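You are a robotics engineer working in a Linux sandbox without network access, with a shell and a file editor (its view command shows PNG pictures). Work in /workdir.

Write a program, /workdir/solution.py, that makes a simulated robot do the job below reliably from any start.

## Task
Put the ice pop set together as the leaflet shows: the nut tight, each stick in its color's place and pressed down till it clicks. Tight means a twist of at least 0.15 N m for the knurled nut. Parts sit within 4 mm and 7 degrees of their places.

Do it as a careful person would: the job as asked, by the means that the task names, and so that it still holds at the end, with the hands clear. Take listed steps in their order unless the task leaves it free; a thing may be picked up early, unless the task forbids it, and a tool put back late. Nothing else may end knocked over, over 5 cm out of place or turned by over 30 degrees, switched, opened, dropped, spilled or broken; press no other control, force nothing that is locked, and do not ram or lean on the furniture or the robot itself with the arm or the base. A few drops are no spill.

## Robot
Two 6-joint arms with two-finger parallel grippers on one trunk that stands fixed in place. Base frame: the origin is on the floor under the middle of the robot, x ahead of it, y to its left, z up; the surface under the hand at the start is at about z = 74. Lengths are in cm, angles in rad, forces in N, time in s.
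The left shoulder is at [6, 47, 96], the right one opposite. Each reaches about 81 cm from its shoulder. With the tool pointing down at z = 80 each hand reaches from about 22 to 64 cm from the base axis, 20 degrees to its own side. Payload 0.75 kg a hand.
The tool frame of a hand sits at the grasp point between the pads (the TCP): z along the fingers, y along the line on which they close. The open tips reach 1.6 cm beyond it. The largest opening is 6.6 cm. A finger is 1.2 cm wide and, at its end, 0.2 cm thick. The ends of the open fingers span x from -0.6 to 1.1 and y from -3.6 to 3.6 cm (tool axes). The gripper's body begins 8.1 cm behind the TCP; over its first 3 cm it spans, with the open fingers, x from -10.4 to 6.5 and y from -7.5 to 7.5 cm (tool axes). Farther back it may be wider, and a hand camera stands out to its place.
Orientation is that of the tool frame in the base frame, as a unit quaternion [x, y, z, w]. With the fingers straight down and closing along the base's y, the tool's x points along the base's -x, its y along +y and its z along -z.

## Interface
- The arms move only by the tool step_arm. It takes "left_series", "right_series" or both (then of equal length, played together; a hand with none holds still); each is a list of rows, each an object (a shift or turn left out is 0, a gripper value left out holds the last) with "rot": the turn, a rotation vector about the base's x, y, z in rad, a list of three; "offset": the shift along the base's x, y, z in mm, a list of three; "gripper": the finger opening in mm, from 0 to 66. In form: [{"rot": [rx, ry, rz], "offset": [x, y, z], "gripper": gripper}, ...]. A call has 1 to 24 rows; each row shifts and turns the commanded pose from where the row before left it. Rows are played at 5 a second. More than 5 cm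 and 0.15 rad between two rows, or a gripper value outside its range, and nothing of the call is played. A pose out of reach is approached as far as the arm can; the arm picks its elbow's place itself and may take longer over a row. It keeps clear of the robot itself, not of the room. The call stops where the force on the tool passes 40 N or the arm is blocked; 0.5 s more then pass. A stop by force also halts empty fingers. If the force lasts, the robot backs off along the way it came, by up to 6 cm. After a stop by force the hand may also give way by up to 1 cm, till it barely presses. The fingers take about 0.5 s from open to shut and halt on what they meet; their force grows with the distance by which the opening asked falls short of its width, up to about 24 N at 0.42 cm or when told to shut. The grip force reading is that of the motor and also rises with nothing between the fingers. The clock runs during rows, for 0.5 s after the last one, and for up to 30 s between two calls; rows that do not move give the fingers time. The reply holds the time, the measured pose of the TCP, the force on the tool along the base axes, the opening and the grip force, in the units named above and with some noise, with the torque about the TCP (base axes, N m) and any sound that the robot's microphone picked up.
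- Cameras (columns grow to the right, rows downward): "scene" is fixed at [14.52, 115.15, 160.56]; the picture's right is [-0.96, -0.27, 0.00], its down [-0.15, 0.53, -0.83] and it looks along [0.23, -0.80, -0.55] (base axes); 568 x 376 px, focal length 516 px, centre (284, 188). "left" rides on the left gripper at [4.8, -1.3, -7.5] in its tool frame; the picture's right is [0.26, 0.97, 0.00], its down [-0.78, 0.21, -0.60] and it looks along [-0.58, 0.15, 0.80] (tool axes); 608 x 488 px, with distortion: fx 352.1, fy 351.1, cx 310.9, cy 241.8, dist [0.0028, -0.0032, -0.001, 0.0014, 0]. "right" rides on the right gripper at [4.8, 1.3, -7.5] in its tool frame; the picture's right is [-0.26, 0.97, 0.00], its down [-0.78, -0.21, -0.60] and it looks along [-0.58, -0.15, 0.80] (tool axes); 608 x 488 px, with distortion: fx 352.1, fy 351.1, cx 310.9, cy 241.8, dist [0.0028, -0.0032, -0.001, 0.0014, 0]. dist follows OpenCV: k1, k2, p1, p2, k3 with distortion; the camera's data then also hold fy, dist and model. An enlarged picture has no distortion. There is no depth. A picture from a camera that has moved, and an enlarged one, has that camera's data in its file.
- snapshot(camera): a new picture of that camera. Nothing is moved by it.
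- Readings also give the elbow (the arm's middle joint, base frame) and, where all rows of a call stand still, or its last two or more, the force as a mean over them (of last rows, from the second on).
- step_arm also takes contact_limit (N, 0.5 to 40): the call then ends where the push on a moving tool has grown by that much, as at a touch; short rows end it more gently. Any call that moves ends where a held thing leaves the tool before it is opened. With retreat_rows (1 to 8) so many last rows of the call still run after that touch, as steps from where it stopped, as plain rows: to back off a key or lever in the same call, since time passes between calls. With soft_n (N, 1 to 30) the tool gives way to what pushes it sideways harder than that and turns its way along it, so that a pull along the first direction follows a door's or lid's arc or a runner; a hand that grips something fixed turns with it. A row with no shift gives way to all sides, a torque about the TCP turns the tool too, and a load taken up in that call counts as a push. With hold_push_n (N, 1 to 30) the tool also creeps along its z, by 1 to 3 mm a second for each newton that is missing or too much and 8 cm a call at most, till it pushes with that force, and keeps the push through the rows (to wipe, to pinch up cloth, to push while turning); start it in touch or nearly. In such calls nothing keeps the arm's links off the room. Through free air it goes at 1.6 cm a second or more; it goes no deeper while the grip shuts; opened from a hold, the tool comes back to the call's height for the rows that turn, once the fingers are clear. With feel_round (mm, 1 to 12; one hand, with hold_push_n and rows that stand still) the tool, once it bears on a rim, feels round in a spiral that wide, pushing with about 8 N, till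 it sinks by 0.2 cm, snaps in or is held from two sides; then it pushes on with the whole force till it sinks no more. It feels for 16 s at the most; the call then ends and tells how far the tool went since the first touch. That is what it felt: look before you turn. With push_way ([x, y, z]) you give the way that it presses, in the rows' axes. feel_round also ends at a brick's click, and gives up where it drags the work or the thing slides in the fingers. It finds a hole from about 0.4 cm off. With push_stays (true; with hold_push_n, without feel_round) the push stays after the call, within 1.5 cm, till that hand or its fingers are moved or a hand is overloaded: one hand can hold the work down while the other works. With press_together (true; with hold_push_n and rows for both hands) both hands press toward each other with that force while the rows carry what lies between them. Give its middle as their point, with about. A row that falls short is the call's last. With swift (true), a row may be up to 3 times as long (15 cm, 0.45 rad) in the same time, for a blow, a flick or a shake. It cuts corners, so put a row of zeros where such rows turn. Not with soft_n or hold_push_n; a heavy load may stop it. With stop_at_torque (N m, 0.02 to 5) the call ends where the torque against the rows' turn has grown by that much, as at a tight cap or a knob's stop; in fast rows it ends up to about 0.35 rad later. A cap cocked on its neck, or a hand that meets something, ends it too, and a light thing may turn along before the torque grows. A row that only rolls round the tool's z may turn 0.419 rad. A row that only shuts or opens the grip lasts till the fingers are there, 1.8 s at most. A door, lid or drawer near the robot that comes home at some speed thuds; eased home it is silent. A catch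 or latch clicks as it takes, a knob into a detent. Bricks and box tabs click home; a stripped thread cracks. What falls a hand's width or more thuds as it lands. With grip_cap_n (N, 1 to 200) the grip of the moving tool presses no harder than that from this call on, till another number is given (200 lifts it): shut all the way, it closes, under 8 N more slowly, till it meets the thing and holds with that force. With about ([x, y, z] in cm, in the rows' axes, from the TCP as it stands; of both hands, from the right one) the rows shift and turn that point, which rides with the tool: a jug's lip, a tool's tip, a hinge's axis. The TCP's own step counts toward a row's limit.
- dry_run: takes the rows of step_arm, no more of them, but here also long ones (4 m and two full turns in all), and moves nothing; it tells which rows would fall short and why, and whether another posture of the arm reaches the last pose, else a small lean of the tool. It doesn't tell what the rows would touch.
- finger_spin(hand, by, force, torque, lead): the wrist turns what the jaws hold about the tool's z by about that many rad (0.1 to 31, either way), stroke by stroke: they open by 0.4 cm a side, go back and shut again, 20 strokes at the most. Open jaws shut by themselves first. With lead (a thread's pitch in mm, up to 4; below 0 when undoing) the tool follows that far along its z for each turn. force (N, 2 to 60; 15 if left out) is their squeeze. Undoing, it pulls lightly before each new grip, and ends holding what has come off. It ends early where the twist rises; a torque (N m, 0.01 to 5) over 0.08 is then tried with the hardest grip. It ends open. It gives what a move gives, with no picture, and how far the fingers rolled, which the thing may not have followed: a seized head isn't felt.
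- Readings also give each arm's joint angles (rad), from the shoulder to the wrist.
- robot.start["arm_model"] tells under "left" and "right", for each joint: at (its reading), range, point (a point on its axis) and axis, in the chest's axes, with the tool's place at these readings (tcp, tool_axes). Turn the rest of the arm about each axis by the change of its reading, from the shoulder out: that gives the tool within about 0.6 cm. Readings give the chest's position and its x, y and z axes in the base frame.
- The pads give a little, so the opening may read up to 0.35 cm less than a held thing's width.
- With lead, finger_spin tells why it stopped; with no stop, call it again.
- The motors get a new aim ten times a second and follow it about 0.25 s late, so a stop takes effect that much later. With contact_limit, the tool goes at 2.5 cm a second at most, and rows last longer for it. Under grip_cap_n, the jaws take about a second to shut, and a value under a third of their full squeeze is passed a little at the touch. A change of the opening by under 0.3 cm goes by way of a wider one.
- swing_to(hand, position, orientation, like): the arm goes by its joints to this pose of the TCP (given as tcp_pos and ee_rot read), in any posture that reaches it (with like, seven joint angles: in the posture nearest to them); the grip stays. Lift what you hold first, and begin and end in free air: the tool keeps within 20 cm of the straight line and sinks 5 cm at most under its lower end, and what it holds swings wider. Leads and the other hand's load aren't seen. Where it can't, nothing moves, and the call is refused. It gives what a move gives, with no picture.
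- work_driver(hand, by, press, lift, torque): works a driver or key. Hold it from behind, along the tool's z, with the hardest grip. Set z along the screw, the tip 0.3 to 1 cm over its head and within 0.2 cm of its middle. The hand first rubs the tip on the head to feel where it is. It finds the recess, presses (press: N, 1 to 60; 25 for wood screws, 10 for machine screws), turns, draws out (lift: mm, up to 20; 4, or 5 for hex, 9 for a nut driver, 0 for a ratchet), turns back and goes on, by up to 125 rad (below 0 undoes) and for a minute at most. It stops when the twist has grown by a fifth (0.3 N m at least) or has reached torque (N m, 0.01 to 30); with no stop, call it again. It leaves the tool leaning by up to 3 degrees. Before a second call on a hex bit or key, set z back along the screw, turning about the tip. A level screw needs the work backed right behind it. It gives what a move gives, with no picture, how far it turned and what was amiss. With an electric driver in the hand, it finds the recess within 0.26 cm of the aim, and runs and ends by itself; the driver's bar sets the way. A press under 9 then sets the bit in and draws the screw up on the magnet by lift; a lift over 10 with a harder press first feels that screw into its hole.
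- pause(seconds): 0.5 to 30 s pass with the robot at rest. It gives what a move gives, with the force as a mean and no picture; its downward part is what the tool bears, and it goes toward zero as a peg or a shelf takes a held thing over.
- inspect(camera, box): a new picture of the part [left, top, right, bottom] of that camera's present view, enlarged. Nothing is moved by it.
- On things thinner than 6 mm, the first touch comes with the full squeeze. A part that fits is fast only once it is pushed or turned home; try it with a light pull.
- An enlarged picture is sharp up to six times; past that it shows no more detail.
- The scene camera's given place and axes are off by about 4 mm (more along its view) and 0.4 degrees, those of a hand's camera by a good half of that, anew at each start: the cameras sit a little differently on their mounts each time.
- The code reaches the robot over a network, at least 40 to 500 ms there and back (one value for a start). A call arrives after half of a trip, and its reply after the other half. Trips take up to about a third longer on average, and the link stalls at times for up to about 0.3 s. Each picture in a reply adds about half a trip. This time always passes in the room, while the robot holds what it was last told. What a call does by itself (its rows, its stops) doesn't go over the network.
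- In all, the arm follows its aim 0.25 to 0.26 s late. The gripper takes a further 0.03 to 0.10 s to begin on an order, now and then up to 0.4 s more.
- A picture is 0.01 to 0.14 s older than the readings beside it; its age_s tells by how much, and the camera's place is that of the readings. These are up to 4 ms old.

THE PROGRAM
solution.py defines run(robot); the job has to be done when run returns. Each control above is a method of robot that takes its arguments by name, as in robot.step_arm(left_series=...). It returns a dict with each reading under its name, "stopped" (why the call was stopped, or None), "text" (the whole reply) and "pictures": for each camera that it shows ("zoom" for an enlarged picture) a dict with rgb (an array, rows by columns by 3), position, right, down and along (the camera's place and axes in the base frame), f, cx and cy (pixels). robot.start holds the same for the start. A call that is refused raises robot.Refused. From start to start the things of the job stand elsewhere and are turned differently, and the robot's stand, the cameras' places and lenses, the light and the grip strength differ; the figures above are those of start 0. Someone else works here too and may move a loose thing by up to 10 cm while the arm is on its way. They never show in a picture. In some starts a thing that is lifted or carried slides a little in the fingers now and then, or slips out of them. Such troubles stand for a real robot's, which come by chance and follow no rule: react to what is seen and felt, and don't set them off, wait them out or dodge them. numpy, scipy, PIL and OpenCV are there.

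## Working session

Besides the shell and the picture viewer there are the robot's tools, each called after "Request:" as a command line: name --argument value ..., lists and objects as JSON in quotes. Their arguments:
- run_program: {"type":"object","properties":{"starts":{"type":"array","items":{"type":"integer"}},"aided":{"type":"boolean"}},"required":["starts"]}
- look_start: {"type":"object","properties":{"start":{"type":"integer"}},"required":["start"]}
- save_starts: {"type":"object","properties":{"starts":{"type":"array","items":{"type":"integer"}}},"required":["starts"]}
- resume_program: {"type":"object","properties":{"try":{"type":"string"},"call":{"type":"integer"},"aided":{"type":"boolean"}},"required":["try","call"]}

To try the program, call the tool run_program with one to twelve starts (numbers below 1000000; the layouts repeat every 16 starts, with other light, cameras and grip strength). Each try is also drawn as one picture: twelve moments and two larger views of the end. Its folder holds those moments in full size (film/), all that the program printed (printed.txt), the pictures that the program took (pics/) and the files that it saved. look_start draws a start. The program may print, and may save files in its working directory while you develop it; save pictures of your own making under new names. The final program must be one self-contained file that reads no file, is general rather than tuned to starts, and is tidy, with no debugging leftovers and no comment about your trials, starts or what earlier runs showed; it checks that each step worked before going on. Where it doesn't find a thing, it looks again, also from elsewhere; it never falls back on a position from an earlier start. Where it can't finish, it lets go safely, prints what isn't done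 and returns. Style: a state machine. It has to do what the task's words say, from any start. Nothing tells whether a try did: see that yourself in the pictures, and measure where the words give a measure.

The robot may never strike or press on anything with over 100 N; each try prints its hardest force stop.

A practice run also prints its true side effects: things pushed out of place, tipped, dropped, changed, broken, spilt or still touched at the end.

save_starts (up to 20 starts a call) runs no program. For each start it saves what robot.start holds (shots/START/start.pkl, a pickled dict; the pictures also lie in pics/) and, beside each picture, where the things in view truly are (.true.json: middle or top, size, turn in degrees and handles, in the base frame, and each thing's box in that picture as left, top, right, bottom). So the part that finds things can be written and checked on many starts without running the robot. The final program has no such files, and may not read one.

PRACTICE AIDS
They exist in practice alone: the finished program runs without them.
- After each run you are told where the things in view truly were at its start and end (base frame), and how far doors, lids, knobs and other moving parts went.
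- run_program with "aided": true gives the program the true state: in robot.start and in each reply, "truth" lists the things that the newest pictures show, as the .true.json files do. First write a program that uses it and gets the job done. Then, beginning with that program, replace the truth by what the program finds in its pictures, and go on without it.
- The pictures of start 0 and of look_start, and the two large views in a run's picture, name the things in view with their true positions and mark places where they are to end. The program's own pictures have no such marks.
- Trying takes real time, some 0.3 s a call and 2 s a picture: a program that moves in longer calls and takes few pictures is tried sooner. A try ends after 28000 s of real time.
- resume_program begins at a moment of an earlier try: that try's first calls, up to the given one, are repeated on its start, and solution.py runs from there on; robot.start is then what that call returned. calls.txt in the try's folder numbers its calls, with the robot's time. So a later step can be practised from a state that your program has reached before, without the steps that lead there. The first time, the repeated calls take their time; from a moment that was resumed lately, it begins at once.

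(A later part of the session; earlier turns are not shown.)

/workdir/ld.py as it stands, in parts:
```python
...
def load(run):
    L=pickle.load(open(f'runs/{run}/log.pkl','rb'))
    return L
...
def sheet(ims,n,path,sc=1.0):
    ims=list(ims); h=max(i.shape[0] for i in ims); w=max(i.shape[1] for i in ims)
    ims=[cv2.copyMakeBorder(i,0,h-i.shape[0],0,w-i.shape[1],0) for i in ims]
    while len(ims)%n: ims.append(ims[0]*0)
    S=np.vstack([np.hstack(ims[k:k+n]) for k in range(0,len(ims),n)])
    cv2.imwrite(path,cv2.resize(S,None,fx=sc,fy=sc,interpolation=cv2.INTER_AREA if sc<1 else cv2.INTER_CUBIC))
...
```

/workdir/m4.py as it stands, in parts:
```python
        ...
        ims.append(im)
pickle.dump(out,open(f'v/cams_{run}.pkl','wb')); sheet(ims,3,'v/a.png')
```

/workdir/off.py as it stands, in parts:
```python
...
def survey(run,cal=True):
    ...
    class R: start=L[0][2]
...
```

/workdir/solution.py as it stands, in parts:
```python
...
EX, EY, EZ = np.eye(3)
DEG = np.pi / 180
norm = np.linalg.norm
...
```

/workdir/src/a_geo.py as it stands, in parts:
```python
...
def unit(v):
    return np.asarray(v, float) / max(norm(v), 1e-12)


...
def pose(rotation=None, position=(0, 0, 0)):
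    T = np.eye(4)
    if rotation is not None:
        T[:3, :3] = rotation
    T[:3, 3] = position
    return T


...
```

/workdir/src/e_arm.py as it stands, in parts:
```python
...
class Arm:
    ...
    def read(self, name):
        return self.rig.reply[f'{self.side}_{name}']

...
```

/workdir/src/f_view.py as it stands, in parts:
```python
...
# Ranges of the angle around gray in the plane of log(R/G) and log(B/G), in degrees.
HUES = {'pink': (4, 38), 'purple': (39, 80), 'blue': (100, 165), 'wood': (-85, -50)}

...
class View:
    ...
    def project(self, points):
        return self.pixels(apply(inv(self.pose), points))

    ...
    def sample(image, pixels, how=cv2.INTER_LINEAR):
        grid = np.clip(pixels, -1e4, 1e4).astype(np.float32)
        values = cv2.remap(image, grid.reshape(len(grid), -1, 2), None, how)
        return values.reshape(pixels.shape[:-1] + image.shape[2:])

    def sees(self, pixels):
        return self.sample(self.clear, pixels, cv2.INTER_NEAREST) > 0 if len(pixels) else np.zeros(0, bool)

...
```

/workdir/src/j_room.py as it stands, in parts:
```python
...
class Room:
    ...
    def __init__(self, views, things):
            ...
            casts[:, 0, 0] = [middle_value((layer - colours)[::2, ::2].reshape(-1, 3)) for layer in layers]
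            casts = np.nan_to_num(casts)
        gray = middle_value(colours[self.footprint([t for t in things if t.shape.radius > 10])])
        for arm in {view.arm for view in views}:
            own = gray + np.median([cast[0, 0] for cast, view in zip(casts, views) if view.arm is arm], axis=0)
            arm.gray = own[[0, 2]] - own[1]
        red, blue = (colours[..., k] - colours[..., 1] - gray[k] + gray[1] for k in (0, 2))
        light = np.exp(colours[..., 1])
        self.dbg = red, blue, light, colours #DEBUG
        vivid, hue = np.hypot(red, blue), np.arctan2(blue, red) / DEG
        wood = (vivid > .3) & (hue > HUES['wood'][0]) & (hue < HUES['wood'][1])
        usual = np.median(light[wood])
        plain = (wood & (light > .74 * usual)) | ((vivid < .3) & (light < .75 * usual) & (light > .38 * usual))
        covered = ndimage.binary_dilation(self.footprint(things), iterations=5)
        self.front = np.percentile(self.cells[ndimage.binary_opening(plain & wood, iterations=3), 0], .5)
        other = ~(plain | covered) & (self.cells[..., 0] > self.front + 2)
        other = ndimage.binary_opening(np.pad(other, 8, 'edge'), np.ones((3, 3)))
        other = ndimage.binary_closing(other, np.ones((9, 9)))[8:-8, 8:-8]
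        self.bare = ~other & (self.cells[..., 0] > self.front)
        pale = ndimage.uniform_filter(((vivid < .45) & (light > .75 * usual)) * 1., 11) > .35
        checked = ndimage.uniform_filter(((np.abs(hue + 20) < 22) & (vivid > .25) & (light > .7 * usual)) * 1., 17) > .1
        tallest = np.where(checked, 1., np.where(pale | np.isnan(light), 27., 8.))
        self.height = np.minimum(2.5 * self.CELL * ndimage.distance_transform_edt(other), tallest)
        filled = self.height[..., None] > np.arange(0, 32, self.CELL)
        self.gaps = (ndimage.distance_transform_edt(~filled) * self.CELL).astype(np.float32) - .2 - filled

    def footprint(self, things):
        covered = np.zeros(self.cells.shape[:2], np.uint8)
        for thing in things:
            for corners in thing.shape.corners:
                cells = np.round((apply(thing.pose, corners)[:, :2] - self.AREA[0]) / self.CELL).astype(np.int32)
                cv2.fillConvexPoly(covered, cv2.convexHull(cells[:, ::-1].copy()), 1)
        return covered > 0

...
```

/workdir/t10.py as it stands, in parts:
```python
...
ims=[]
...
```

```bash
cd /workdir && cat off.py ld.py t2.py t10.py exp/rec.py exp/e6.py t6.py t4.py; ls exp runs v | head -120
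```

```text
from ld import *
import time,json,os,sys
exec(''.join(open(f).read() for f in sorted(glob.glob('src/*.py'))))
ZO={'ice pop stand':4.35,'slotted frame':1.25,'ice pop mold':4.4,'knurled nut':.85,'mold drying board':1.5,'stick drying board':3.25}
def survey(run,cal=True):
    L=load(run)
    class R: start=L[0][2]
    g=Rig(R); V=[]; truth={}
    for n,k,r in L:
        g.reply.update(r)
        for t in r.get('truth',[]): truth[(t['name'],tuple(np.round(t['centre'][:2])))]=t
        if n=='snapshot' and k['camera']!='scene':
            a=getattr(g,k['camera']); V.append(View(pic(r),a))
    f=f'v/cal_{run}.pkl'
    if cal and os.path.exists(f):
        e,g.points=pickle.load(open(f,'rb'))
        for a,x in zip(g.arms,e): a.adopt(x)
        for v in V: v.mask_fingers()
    return g,V,list(truth.values())

def NOTE(*a):
    if os.environ.get('V'): print('     ',*[('%.2f'%x if isinstance(x,float) else x) for x in a])
SH={'stand':STAND,'frame':FRAME,'mold':MOLD,'stick':STICK,'nut':NUT,'mold board':MOLD_BOARD,'stick board':STICK_BOARD}
def things(run): return [Thing(n,SH[n],T,c) for n,T,c in pickle.load(open(f'v/things_{run}.pkl','rb'))]
def overlay(v,ts,others=(),size=300,margin=1.1,full=False):
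    c=v.project(ts[0].middle); r=ts[0].shape.radius*v.f/norm(v.pose[:3,3]-ts[0].middle)*margin; sc=size/2/r
    if full: sc=full; c=np.zeros(2); r=0
    im=cv2.warpAffine(v.rgb[:,:,::-1],np.array([[sc,0,-(c[0]-r)*sc],[0,sc,-(c[1]-r)*sc]]),tuple((v.size*sc).astype(int)) if full else (size,size),flags=cv2.INTER_CUBIC)
    for t in ts:
        e=Edges(v,t,.3,[o for o in list(others)+list(ts) if o is not t])
        if len(e.points):
            for u,l in zip(v.project(apply(t.pose,e.points)),e.match(t.pose,.07)[1]): cv2.circle(im,tuple(np.round((u-c+r)*sc*8).astype(int)),8,(0,int(255*min(1,l*1.5)),int(255*min(1,2-2*l))),-1,cv2.LINE_AA,3)
    return im
import pickle,cv2,numpy as np,glob
np.set_printoptions(precision=2,suppress=True,linewidth=170)
def load(run):
    L=pickle.load(open(f'runs/{run}/log.pkl','rb'))
    return L
def img(run,i,c): return cv2.imread(f'runs/{run}/pics/{i:03d}_{c}.png')
def sheet(ims,n,path,sc=1.0):
    ims=list(ims); h=max(i.shape[0] for i in ims); w=max(i.shape[1] for i in ims)
    ims=[cv2.copyMakeBorder(i,0,h-i.shape[0],0,w-i.shape[1],0) for i in ims]
    while len(ims)%n: ims.append(ims[0]*0)
    S=np.vstack([np.hstack(ims[k:k+n]) for k in range(0,len(ims),n)])
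    cv2.imwrite(path,cv2.resize(S,None,fx=sc,fy=sc,interpolation=cv2.INTER_AREA if sc<1 else cv2.INTER_CUBIC))
def pic(r,c=None):
    p=r['pictures']; p=dict(p[c] if c else next(iter(p.values()))); p['rgb']=cv2.imdecode(p['rgb'],1); return p
def bgr(r,c=None): return pic(r,c)['rgb'][:,:,::-1].copy()
from t4 import *
for run in sys.argv[1:]:
    g,V,truth=survey(run,False); t0=time.process_time()
    M=np.array([delta(V[0].mount,v.mount) for v in V[:19]]); print(run,'mount scatter',M[:,:3].std(0)/DEG,M[:,3:].std(0))
    C=Calibration(V,g.arms); C.by_texture(); P=Plan(V); th=[]; fr=[]
    for name,S,T,h,n,kw in(('pop stand',STAND,shift(z=74),.8,2,{}),('frame',FRAME,shift(z=76),2.5,2,{}),('stick dry',STICK_BOARD,shift(z=74),6.5,2,dict(turns=2*np.pi)),('pop mold',MOLD,shift(z=74.2),9.,8,{})):
        F=sorted([fit(c,views_of(c.middle,V,8),.8,freedom(tilt=.1,height=.5)) for c in P.search(Thing(name,S,T),h,n,**kw)],key=lambda f:-f.score)
        for f in F[:6 if S is MOLD else 1]:
            if f.score>.45:
                if S is not MOLD: f.pose[2,3]=T[2,3]
                th.append(f); fr.append(freedom(tilt=.03,height=.5 if S is MOLD else .01))
    C.by_shapes(th,fr); P=C.cloud()
    pickle.dump(([a.errors for a in g.arms],P),open(f'v/cal_{run}.pkl','wb'))
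    Q=P[abs(P[:,2]-74)<.45]; c=np.linalg.lstsq(np.c_[Q[:,:2]-[50,0],np.ones(len(Q))],Q[:,2],rcond=None)[0]
    print('  %.1fs'%(time.process_time()-t0),len(P),len(Q),c[:2]/DEG,'%.2f'%c[2])
    for a in g.arms: print('   ',a.errors[:9]/DEG,a.errors[9:12],a.errors[12:14]/DEG,a.errors[15:])
    for f in th[:6]: f=fit(f,views_of(f.middle,V,10),.3,others=[t for t in th if t is not f]); print('  ',f.name,'%.2f'%f.score,err(f,f.name,truth))
from off import *
ims=[]
for run in sys.argv[1:]:
    g,V,truth=survey(run); K=things(run); t0=time.process_time(); R=Room(V,K); P=Planner(g,R); pickle.dump({k:v for k,v in R.__dict__.items() if k!='things'},open(f'v/room_{run}.pkl','wb'))
    M=cv2.applyColorMap((R.height*9).astype(np.uint8),cv2.COLORMAP_JET); M[R.bare]=200; M[R.footprint(K)]=90
    print(run,'front %.1f'%R.front,'%.1fs'%(time.process_time()-t0))
    st=K[0]; c=P.take(st,[g.left],P.onto_table(st,lambda p:((span(g.left,p)-38)/10)**2))
    if c.place is not None: M[R.footprint([st.at(c.place)])]=(0,200,0)
    ims.append(M.transpose(0,1,2)[::-1,::-1])
sheet(ims,4,'v/a.png',1.2)
import pickle, time, re, zlib
class Rec:
    """practice-only recorder"""
    def __init__(s,robot):
        s._r=robot; s.start=robot.start; s.Refused=robot.Refused; s.log=[('start',{},s.pack(robot.start))]; s.f=open('trace.txt','w'); s.t0=time.time()
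    def pack(s,r):
        r=dict(r); r['pictures']={c:{**p,'rgb':cv2.imencode('.png',p['rgb'])[1]} for c,p in r.get('pictures',{}).items()}; return r
    def note(s,*a):
        with np.printoptions(precision=2,suppress=True,linewidth=200): print(f'[{len(s.log)-1}]',*[('%.2f'%x if isinstance(x,float) else x) for x in a],file=s.f,flush=True)
    def __getattr__(s,n):
        def f(**k):
            try: r=getattr(s._r,n)(**k)
            except s.Refused as e: s.note(n,'REFUSED',e); raise
            s.log.append((n,k,s.pack(r)))
            ex=[l for l in r['text'].split('\n') if not re.match(r'clock|(left|right)_(tcp|ee|ft|mom|grip|fing|joint|elb|mean)|chest|taken|(left|right) joints allow|[\d.]+ times',l)]
            if ex: s.note(n,'>>',' | '.join(ex))
            return r
        return f
    def save(s): s.note('real',time.time()-s.t0,'cpu',time.process_time()); pickle.dump(s.log,open('log.pkl','wb'))
def run(robot):
    R=Rec(robot); g=Rig(R)
    try:
        for a in g.arms: a.find_aim(); a.move(around_shoulder(a,.55,32,28,0,-.2))
        g.call('snapshot',camera='scene')
        for a in g.arms:
            for T in survey_poses(a):
                a.move(T,pace=4.8); g.call('snapshot',camera=a.side)
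            a.move(around_shoulder(a,-.6,45,28,.2,.2)); g.call('snapshot',camera=a.side)
            a.move(around_shoulder(a,.55,32,28,0,-.2))
    finally: R.save()
from t4 import *
import off
for run in sys.argv[1:]:
    g,V,truth=survey(run); F=Finder(V); print(run); t0=time.process_time(); S=[]
    off.NOTE=lambda *a: S.append(a[2])
    def rep(l):
        print('  %.0fs'%(time.process_time()-t0),l[0].name if l else '-',np.array(S),'; '.join(err(f,{'mold':'pop mold','stick':'pop stick','stand':'pop stand','mold board':'mold dry','stick board':'stick dry'}.get(f.name,f.name),truth) for f in l[-2:])); S.clear(); return l
    F.stand(); F.frame(); m=F.upright_molds(6); S.clear(); rep(F.boards())
    for c in('pink','purple','blue'): rep(F.sticks(c,2))
    rep(F.nut())
    if len(m)<6: rep(F.lying_molds(6-len(m)))
    pickle.dump([(t.name,t.pose,t.colour) for t in F.known],open(f'v/things_{run}.pkl','wb'))
from off import *
def err(t,name,truth,per=180):
    c=[x for x in truth if name in x['name']]
    if not c: return 'no truth'
    x=min(c,key=lambda x:norm(t.middle-x['centre'])); d=t.middle-x['centre']
    if norm(d)>1.5: return 'FALSE at %s'%t.middle
    return '%s yaw %.1f tilt %.1f/%s'%(d,wrap(heading(t.pose[:3,0])/DEG-x['yaw'],per),angle_between(t.pose[:3,2],EZ)/DEG,x.get('tilt',0))
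if __name__=='__main__':
  for run in sys.argv[1:]:
    g,V,truth=survey(run); P=Plan(V); print(run)
    for name,S,T,h,n,kw in(('pop stand',STAND,shift(z=74),.8,2,{}),('frame',FRAME,shift(z=76),2.5,2,{}),('mold dry',MOLD_BOARD,shift(z=74),3,2,dict(turns=2*np.pi)),('stick dry',STICK_BOARD,shift(z=74),6.5,2,dict(turns=2*np.pi)),('pop mold',MOLD,shift(z=74.2),9.,8,{}),('nut',NUT,shift(z=74),1.7,3,dict(turns=.1))):
        t0=time.process_time()
        for c in P.search(Thing(name,S,T,'black' if S is NUT else None),h,n,**kw):
            f=fit(c,views_of(c.middle,V,8),.8,freedom(tilt=3,height=.5)); print('  ',name,'%.2f %.2f'%(c.score,f.score),err(f,name,truth),'%.1fs'%(time.process_time()-t0))
exp:
base0.py
e1.py
e2.py
e3.py
e4.py
e5.py
e6.py
rec.py

runs:
002_start1
003_start14
004_start0
004_start14
005_start9
006_start0
006_start14
007_start14
008_start14
009_start14
010_start0
010_start1
010_start2
010_start3
010_start4
010_start5
010_start6
010_start7
011_start10
011_start11
011_start12
011_start13
011_start14
011_start15
011_start8
011_start9

v:
a.png
b.png
cal_010_start0.pkl
cal_010_start1.pkl
cal_010_start2.pkl
cal_010_start3.pkl
cal_010_start4.pkl
cal_010_start5.pkl
cal_010_start6.pkl
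cal_010_start7.pkl
cal_011_start10.pkl
cal_011_start11.pkl
cal_011_start12.pkl
cal_011_start13.pkl
cal_011_start14.pkl
cal_011_start15.pkl
cal_011_start8.pkl
cal_011_start9.pkl
cams_004_start0.pkl
cams_004_start14.pkl
o1
o2
o_010_start0
o_010_start1
o_010_start2
o_010_start3
o_010_start4
o_010_start5
o_010_start6
o_010_start7
o_011_start10
o_011_start11
o_011_start12
o_011_start13
o_011_start14
o_011_start15
o_011_start8
o_011_start9
room_010_start0.pkl
room_010_start1.pkl
room_010_start2.pkl
room_010_start3.pkl
room_010_start4.pkl
room_010_start5.pkl
room_010_start6.pkl
room_010_start7.pkl
room_011_start10.pkl
room_011_start11.pkl
room_011_start12.pkl
room_011_start13.pkl
room_011_start14.pkl
room_011_start15.pkl
room_011_start8.pkl
room_011_start9.pkl
sc0.png
sc1.png
things_010_start0.pkl
things_010_start1.pkl
things_010_start2.pkl
things_010_start3.pkl
things_010_start4.pkl
things_010_start5.pkl
things_010_start6.pkl
things_010_start7.pkl
things_011_start10.pkl
things_011_start11.pkl
things_011_start12.pkl
things_011_start13.pkl
things_011_start14.pkl
things_011_start15.pkl
things_011_start8.pkl
things_011_start9.pkl
```

View /workdir/start0/pics/000_scene.png

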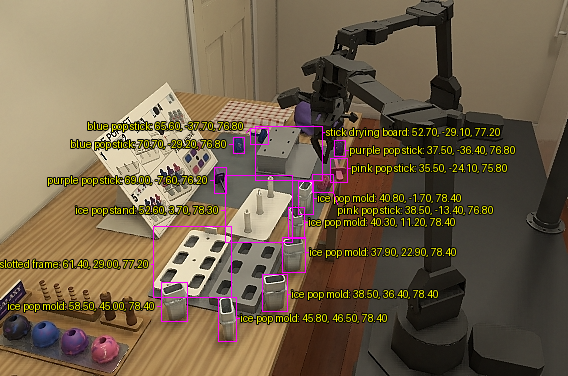

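```bash
cd /workdir && python - <<'E'
s=open('src/j_room.py').read()
a=s.index("        self.dbg = red"); b=s.index("        covered = ndimage.binary_dilation")
s=s[:a]+'''        self.dbg = red, blue, light, colours #DEBUG
        vivid, hue = np.hypot(red, blue), np.arctan2(blue, red) / DEG
        wood = (vivid > .15) & (hue > HUES['wood'][0]) & (hue < HUES['wood'][1])
        usual = np.median(light[wood])
        plain = (wood & (light > .72 * usual) & (light < 1.4 * usual)) | ((vivid < .2) & (light < 1.02 * usual) & (light > .5 * usual))
'''+s[b:]
s=s.replace("((vivid < .45) & (light > .75 * usual)) * 1., 11) > .35","((vivid < .2) & (light > 1.1 * usual)) * 1., 11) > .3")
s=s.replace("((np.abs(hue + 20) < 22) & (vivid > .25) & (light > .7 * usual)) * 1., 17) > .1","((np.abs(hue + 15) < 25) & (vivid > .15) & (light > .8 * usual)) * 1., 17) > .15")
open('src/j_room.py','w').write(s)
s=open('src/f_view.py').read().replace("'wood': (-85, -50)","'wood': (-85, -42)"); open('src/f_view.py','w').write(s)
s=open('t10.py').read()
s=s.replace("ims.append(M.transpose(0,1,2)[::-1,::-1])","C=np.nan_to_num(np.exp(R.dbg[3])).clip(0,255).astype(np.uint8)[:,:,::-1]; M[R.bare&~R.footprint(K)&(M[...,0]==200)]=C[R.bare&~R.footprint(K)&(M[...,0]==200)]; ims.append((.55*M+.45*C).astype(np.uint8)[::-1,::-1])").replace("'v/a.png'","os.environ.get('O','v/a.png')").replace("sheet(ims,4,","sheet(ims,3,").replace("1.2)","1.5)")
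open('t10.py','w').write(s)
E
export OMP_NUM_THREADS=1; (O=v/a.png python t10.py 010_start{0..7} > v/o1 2>&1 &  O=v/b.png python t10.py 011_start{8..15} > v/o2 2>&1; wait); cat v/o1 v/o2
```

```text
010_start0 front 35.0 1.2s
010_start1 front 30.0 1.0s
010_start2 front 30.0 1.0s
010_start3 front 25.0 1.0s
010_start4 front 29.5 0.9s
010_start5 front 25.0 0.9s
010_start6 front 25.0 1.0s
010_start7 front 24.5 0.9s
011_start8 front 29.5 1.2s
011_start9 front 30.5 1.0s
011_start10 front 25.0 1.0s
011_start11 front 24.5 1.0s
011_start12 front 29.5 1.0s
011_start13 front 25.0 0.9s
011_start14 front 35.0 0.9s
011_start15 front 29.5 0.9s
```

View /workdir/v/a.png

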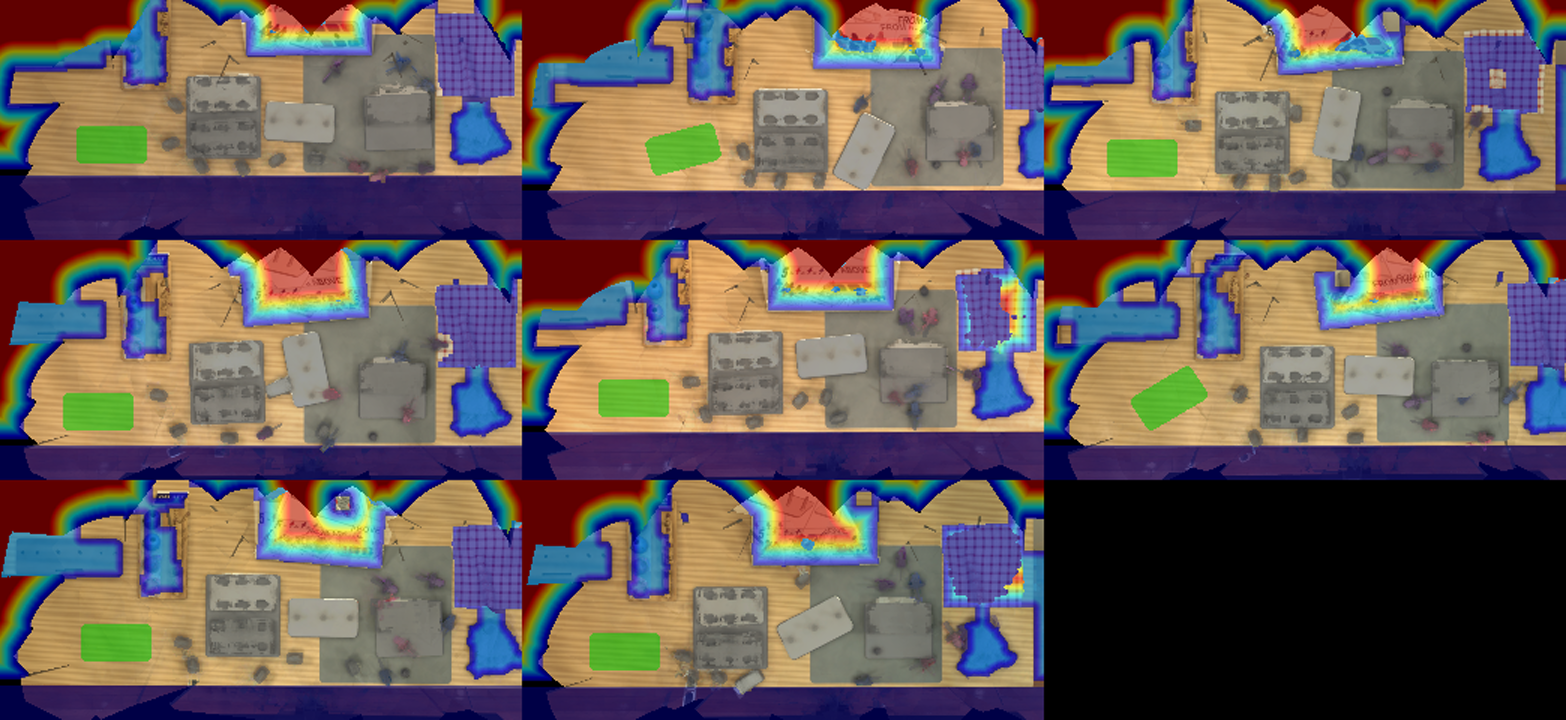

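View /workdir/v/b.png

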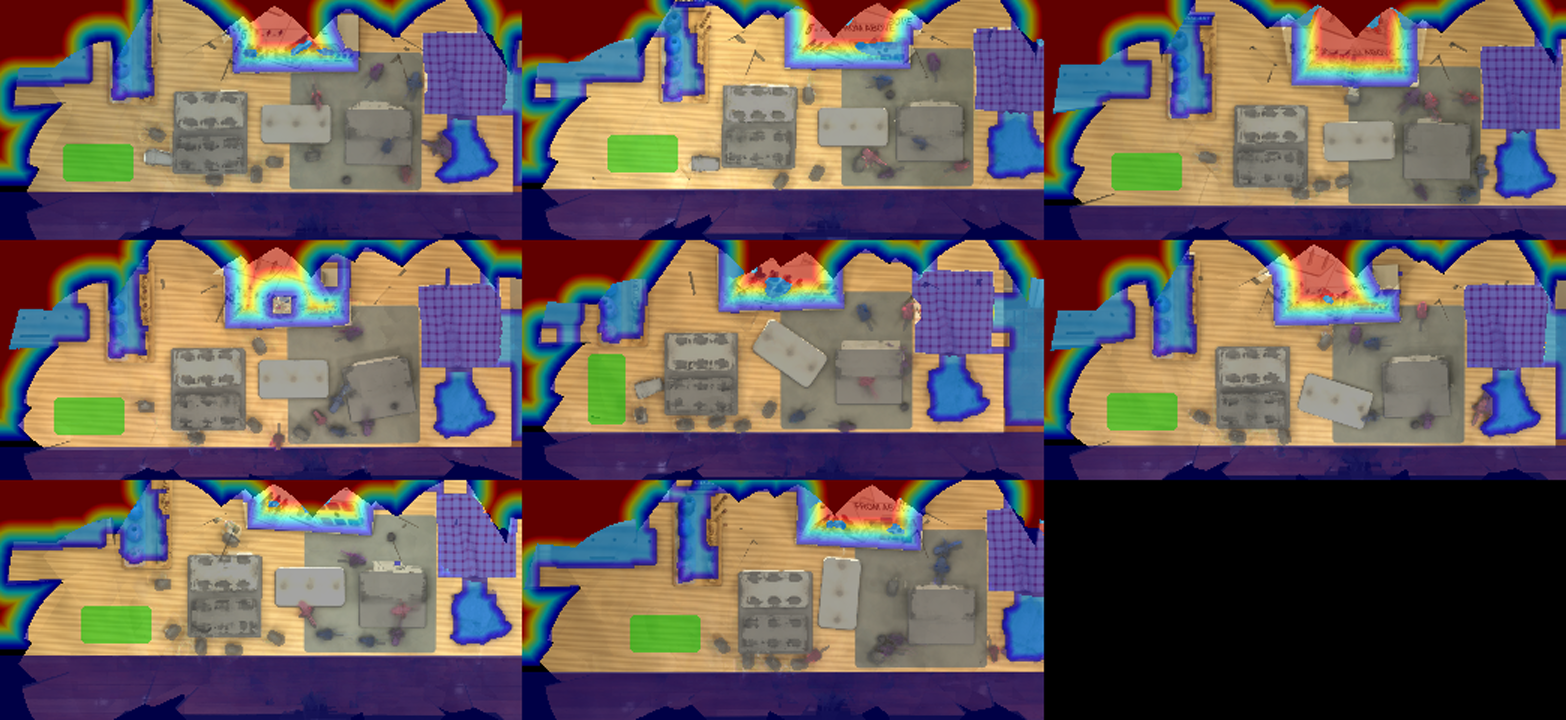

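```bash
cd /workdir && cat runs/*/trace.txt | grep '>>' | sed 's/^\[[0-9]*\] //' | sed 's/[0-9.]\+/N/g' | sort | uniq -c | sort -rn | cut -c1-420 | head -20
cat > t12.py <<'E'
from off import *
ims=[]
for s in range(16):
    run=f'01{int(s>7)}_start{s}'
    g,V,truth=survey(run)
    R=pickle.load(open(f'v/room_{run}.pkl','rb')); c=R['cells']; m=(R['height']>3)&(abs(c[...,1])<14)&(c[...,0]>50)
    x=np.percentile(c[m][:,0],1); m=(R['height']>2)&(abs(c[...,1])<28)&(abs(c[...,0]-x-3)<2); y=c[m][:,1].mean()
    P=np.array([x+3,y-9,80.]); 
    vs=[v for v in V if v.pose[0,2]>.3 and v.sees(v.project(P[None]+[[0,0,0],[0,7,0],[0,-7,0],[3,0,4]])).all()]
    v=min(vs,key=lambda v:norm(v.pose[:3,3]-P))
    a,b=np.meshgrid(np.linspace(14,-14,380),np.linspace(11,-8,250)); Q=P+a[...,None]*EY+b[...,None]*unit([.6,0,.8])
    ims.append(v.sample(v.rgb,v.project(Q))[:,:,::-1])
sheet(ims,4,'v/a.png')
E
python t12.py
```

```text
      2 step_arm >> stops so far: N | stopped in row N (left hand): the arm was blocked; the commanded pose is now the measured oneTraceback (most recent call last):
  File "/workdir/t12.py", line 10, in <module>
    v=min(vs,key=lambda v:norm(v.pose[:3,3]-P))
ValueError: min() iterable argument is empty
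```

View /workdir/v/a.png

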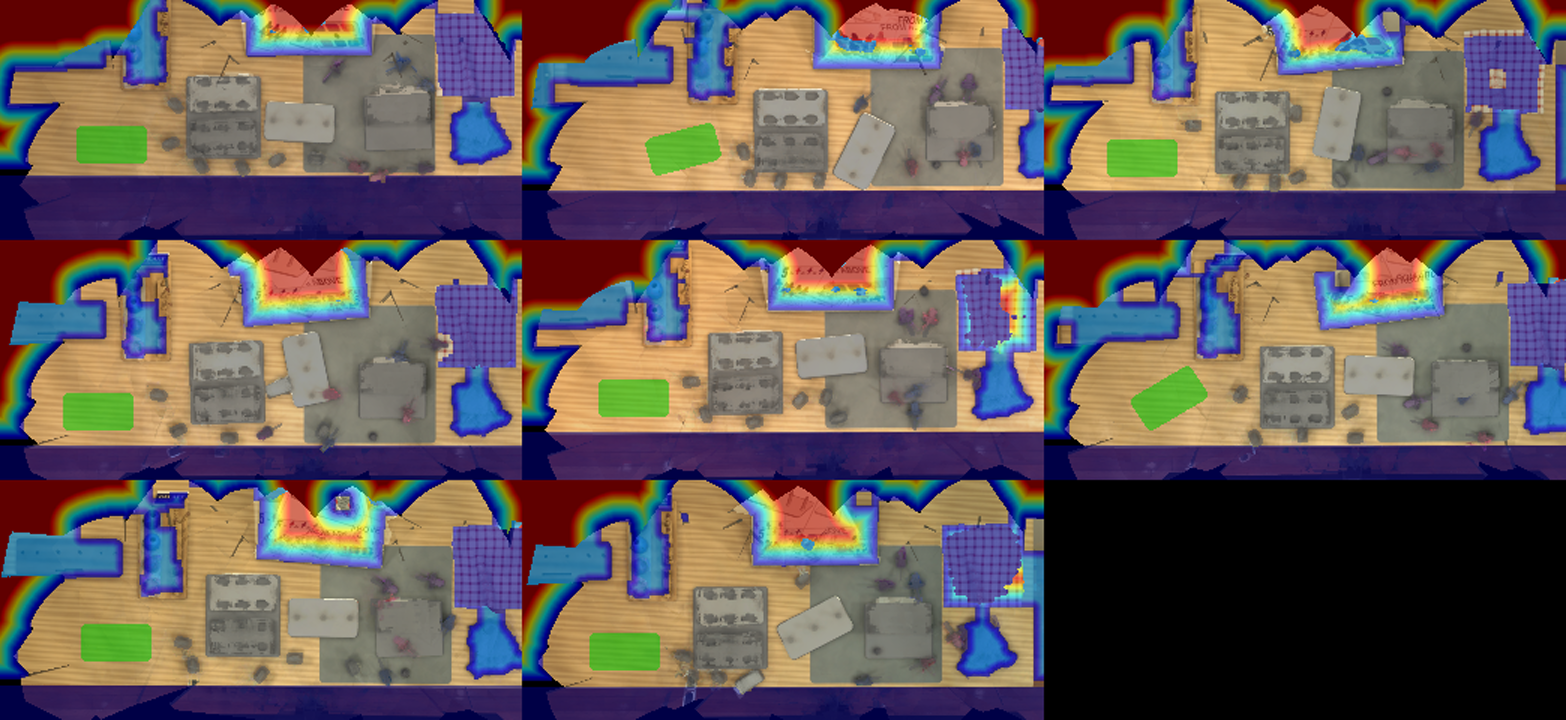

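```bash
cd /workdir && ls shots | tr '\n' ' '; grep -l "reach" runs/*/printed.txt runs/*/trace.txt 2>/dev/null | head; python - <<'E'
from ld import *
import re,collections
C=collections.Counter()
for run in ['002_start1','003_start14','004_start0','005_start9','006_start0','007_start14']:
    try: L=load(run)
    except Exception as e: continue
    for x in L:
        r=x[-1]
        for l in r['text'].split('\n'):
            if 'reach' in l or 'command' in l: C[re.sub(r'[\d.]+','N',l)]+=1
for k,v in C.most_common(6): print(v,k[:400])
E
sed -i 's/    vs=\[v for.*/    vs=[v for v in V if v.pose[0,2]>.1]/; s/    v=min(vs.*/    v=min(vs,key=lambda v:norm(v.pose[:3,3]-P)-60*v.sees(v.project(P[None]+np.array([[.6*k,j,.8*k] for k in (-4,0,4,8) for j in (-8,-4,0,4,8)]))).mean())/' t12.py; python t12.py
```

```text
0 1 10 11 12 13 14 15 2 3 4 5 6 7 8 9 runs/003_start14/printed.txt
runs/008_start14/printed.txt
1 left hand out of reach, approached as far as the arm can: row N (row N: joint N at its end (N is at the shoulder); short by N cm and N rad)
1 right hand out of reach, approached as far as the arm can: row N (row N: joint N at its end (N is at the shoulder); short by N cm and N rad)
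1 stopped in row N (left hand): the arm was blocked; the commanded pose is now the measured one
```

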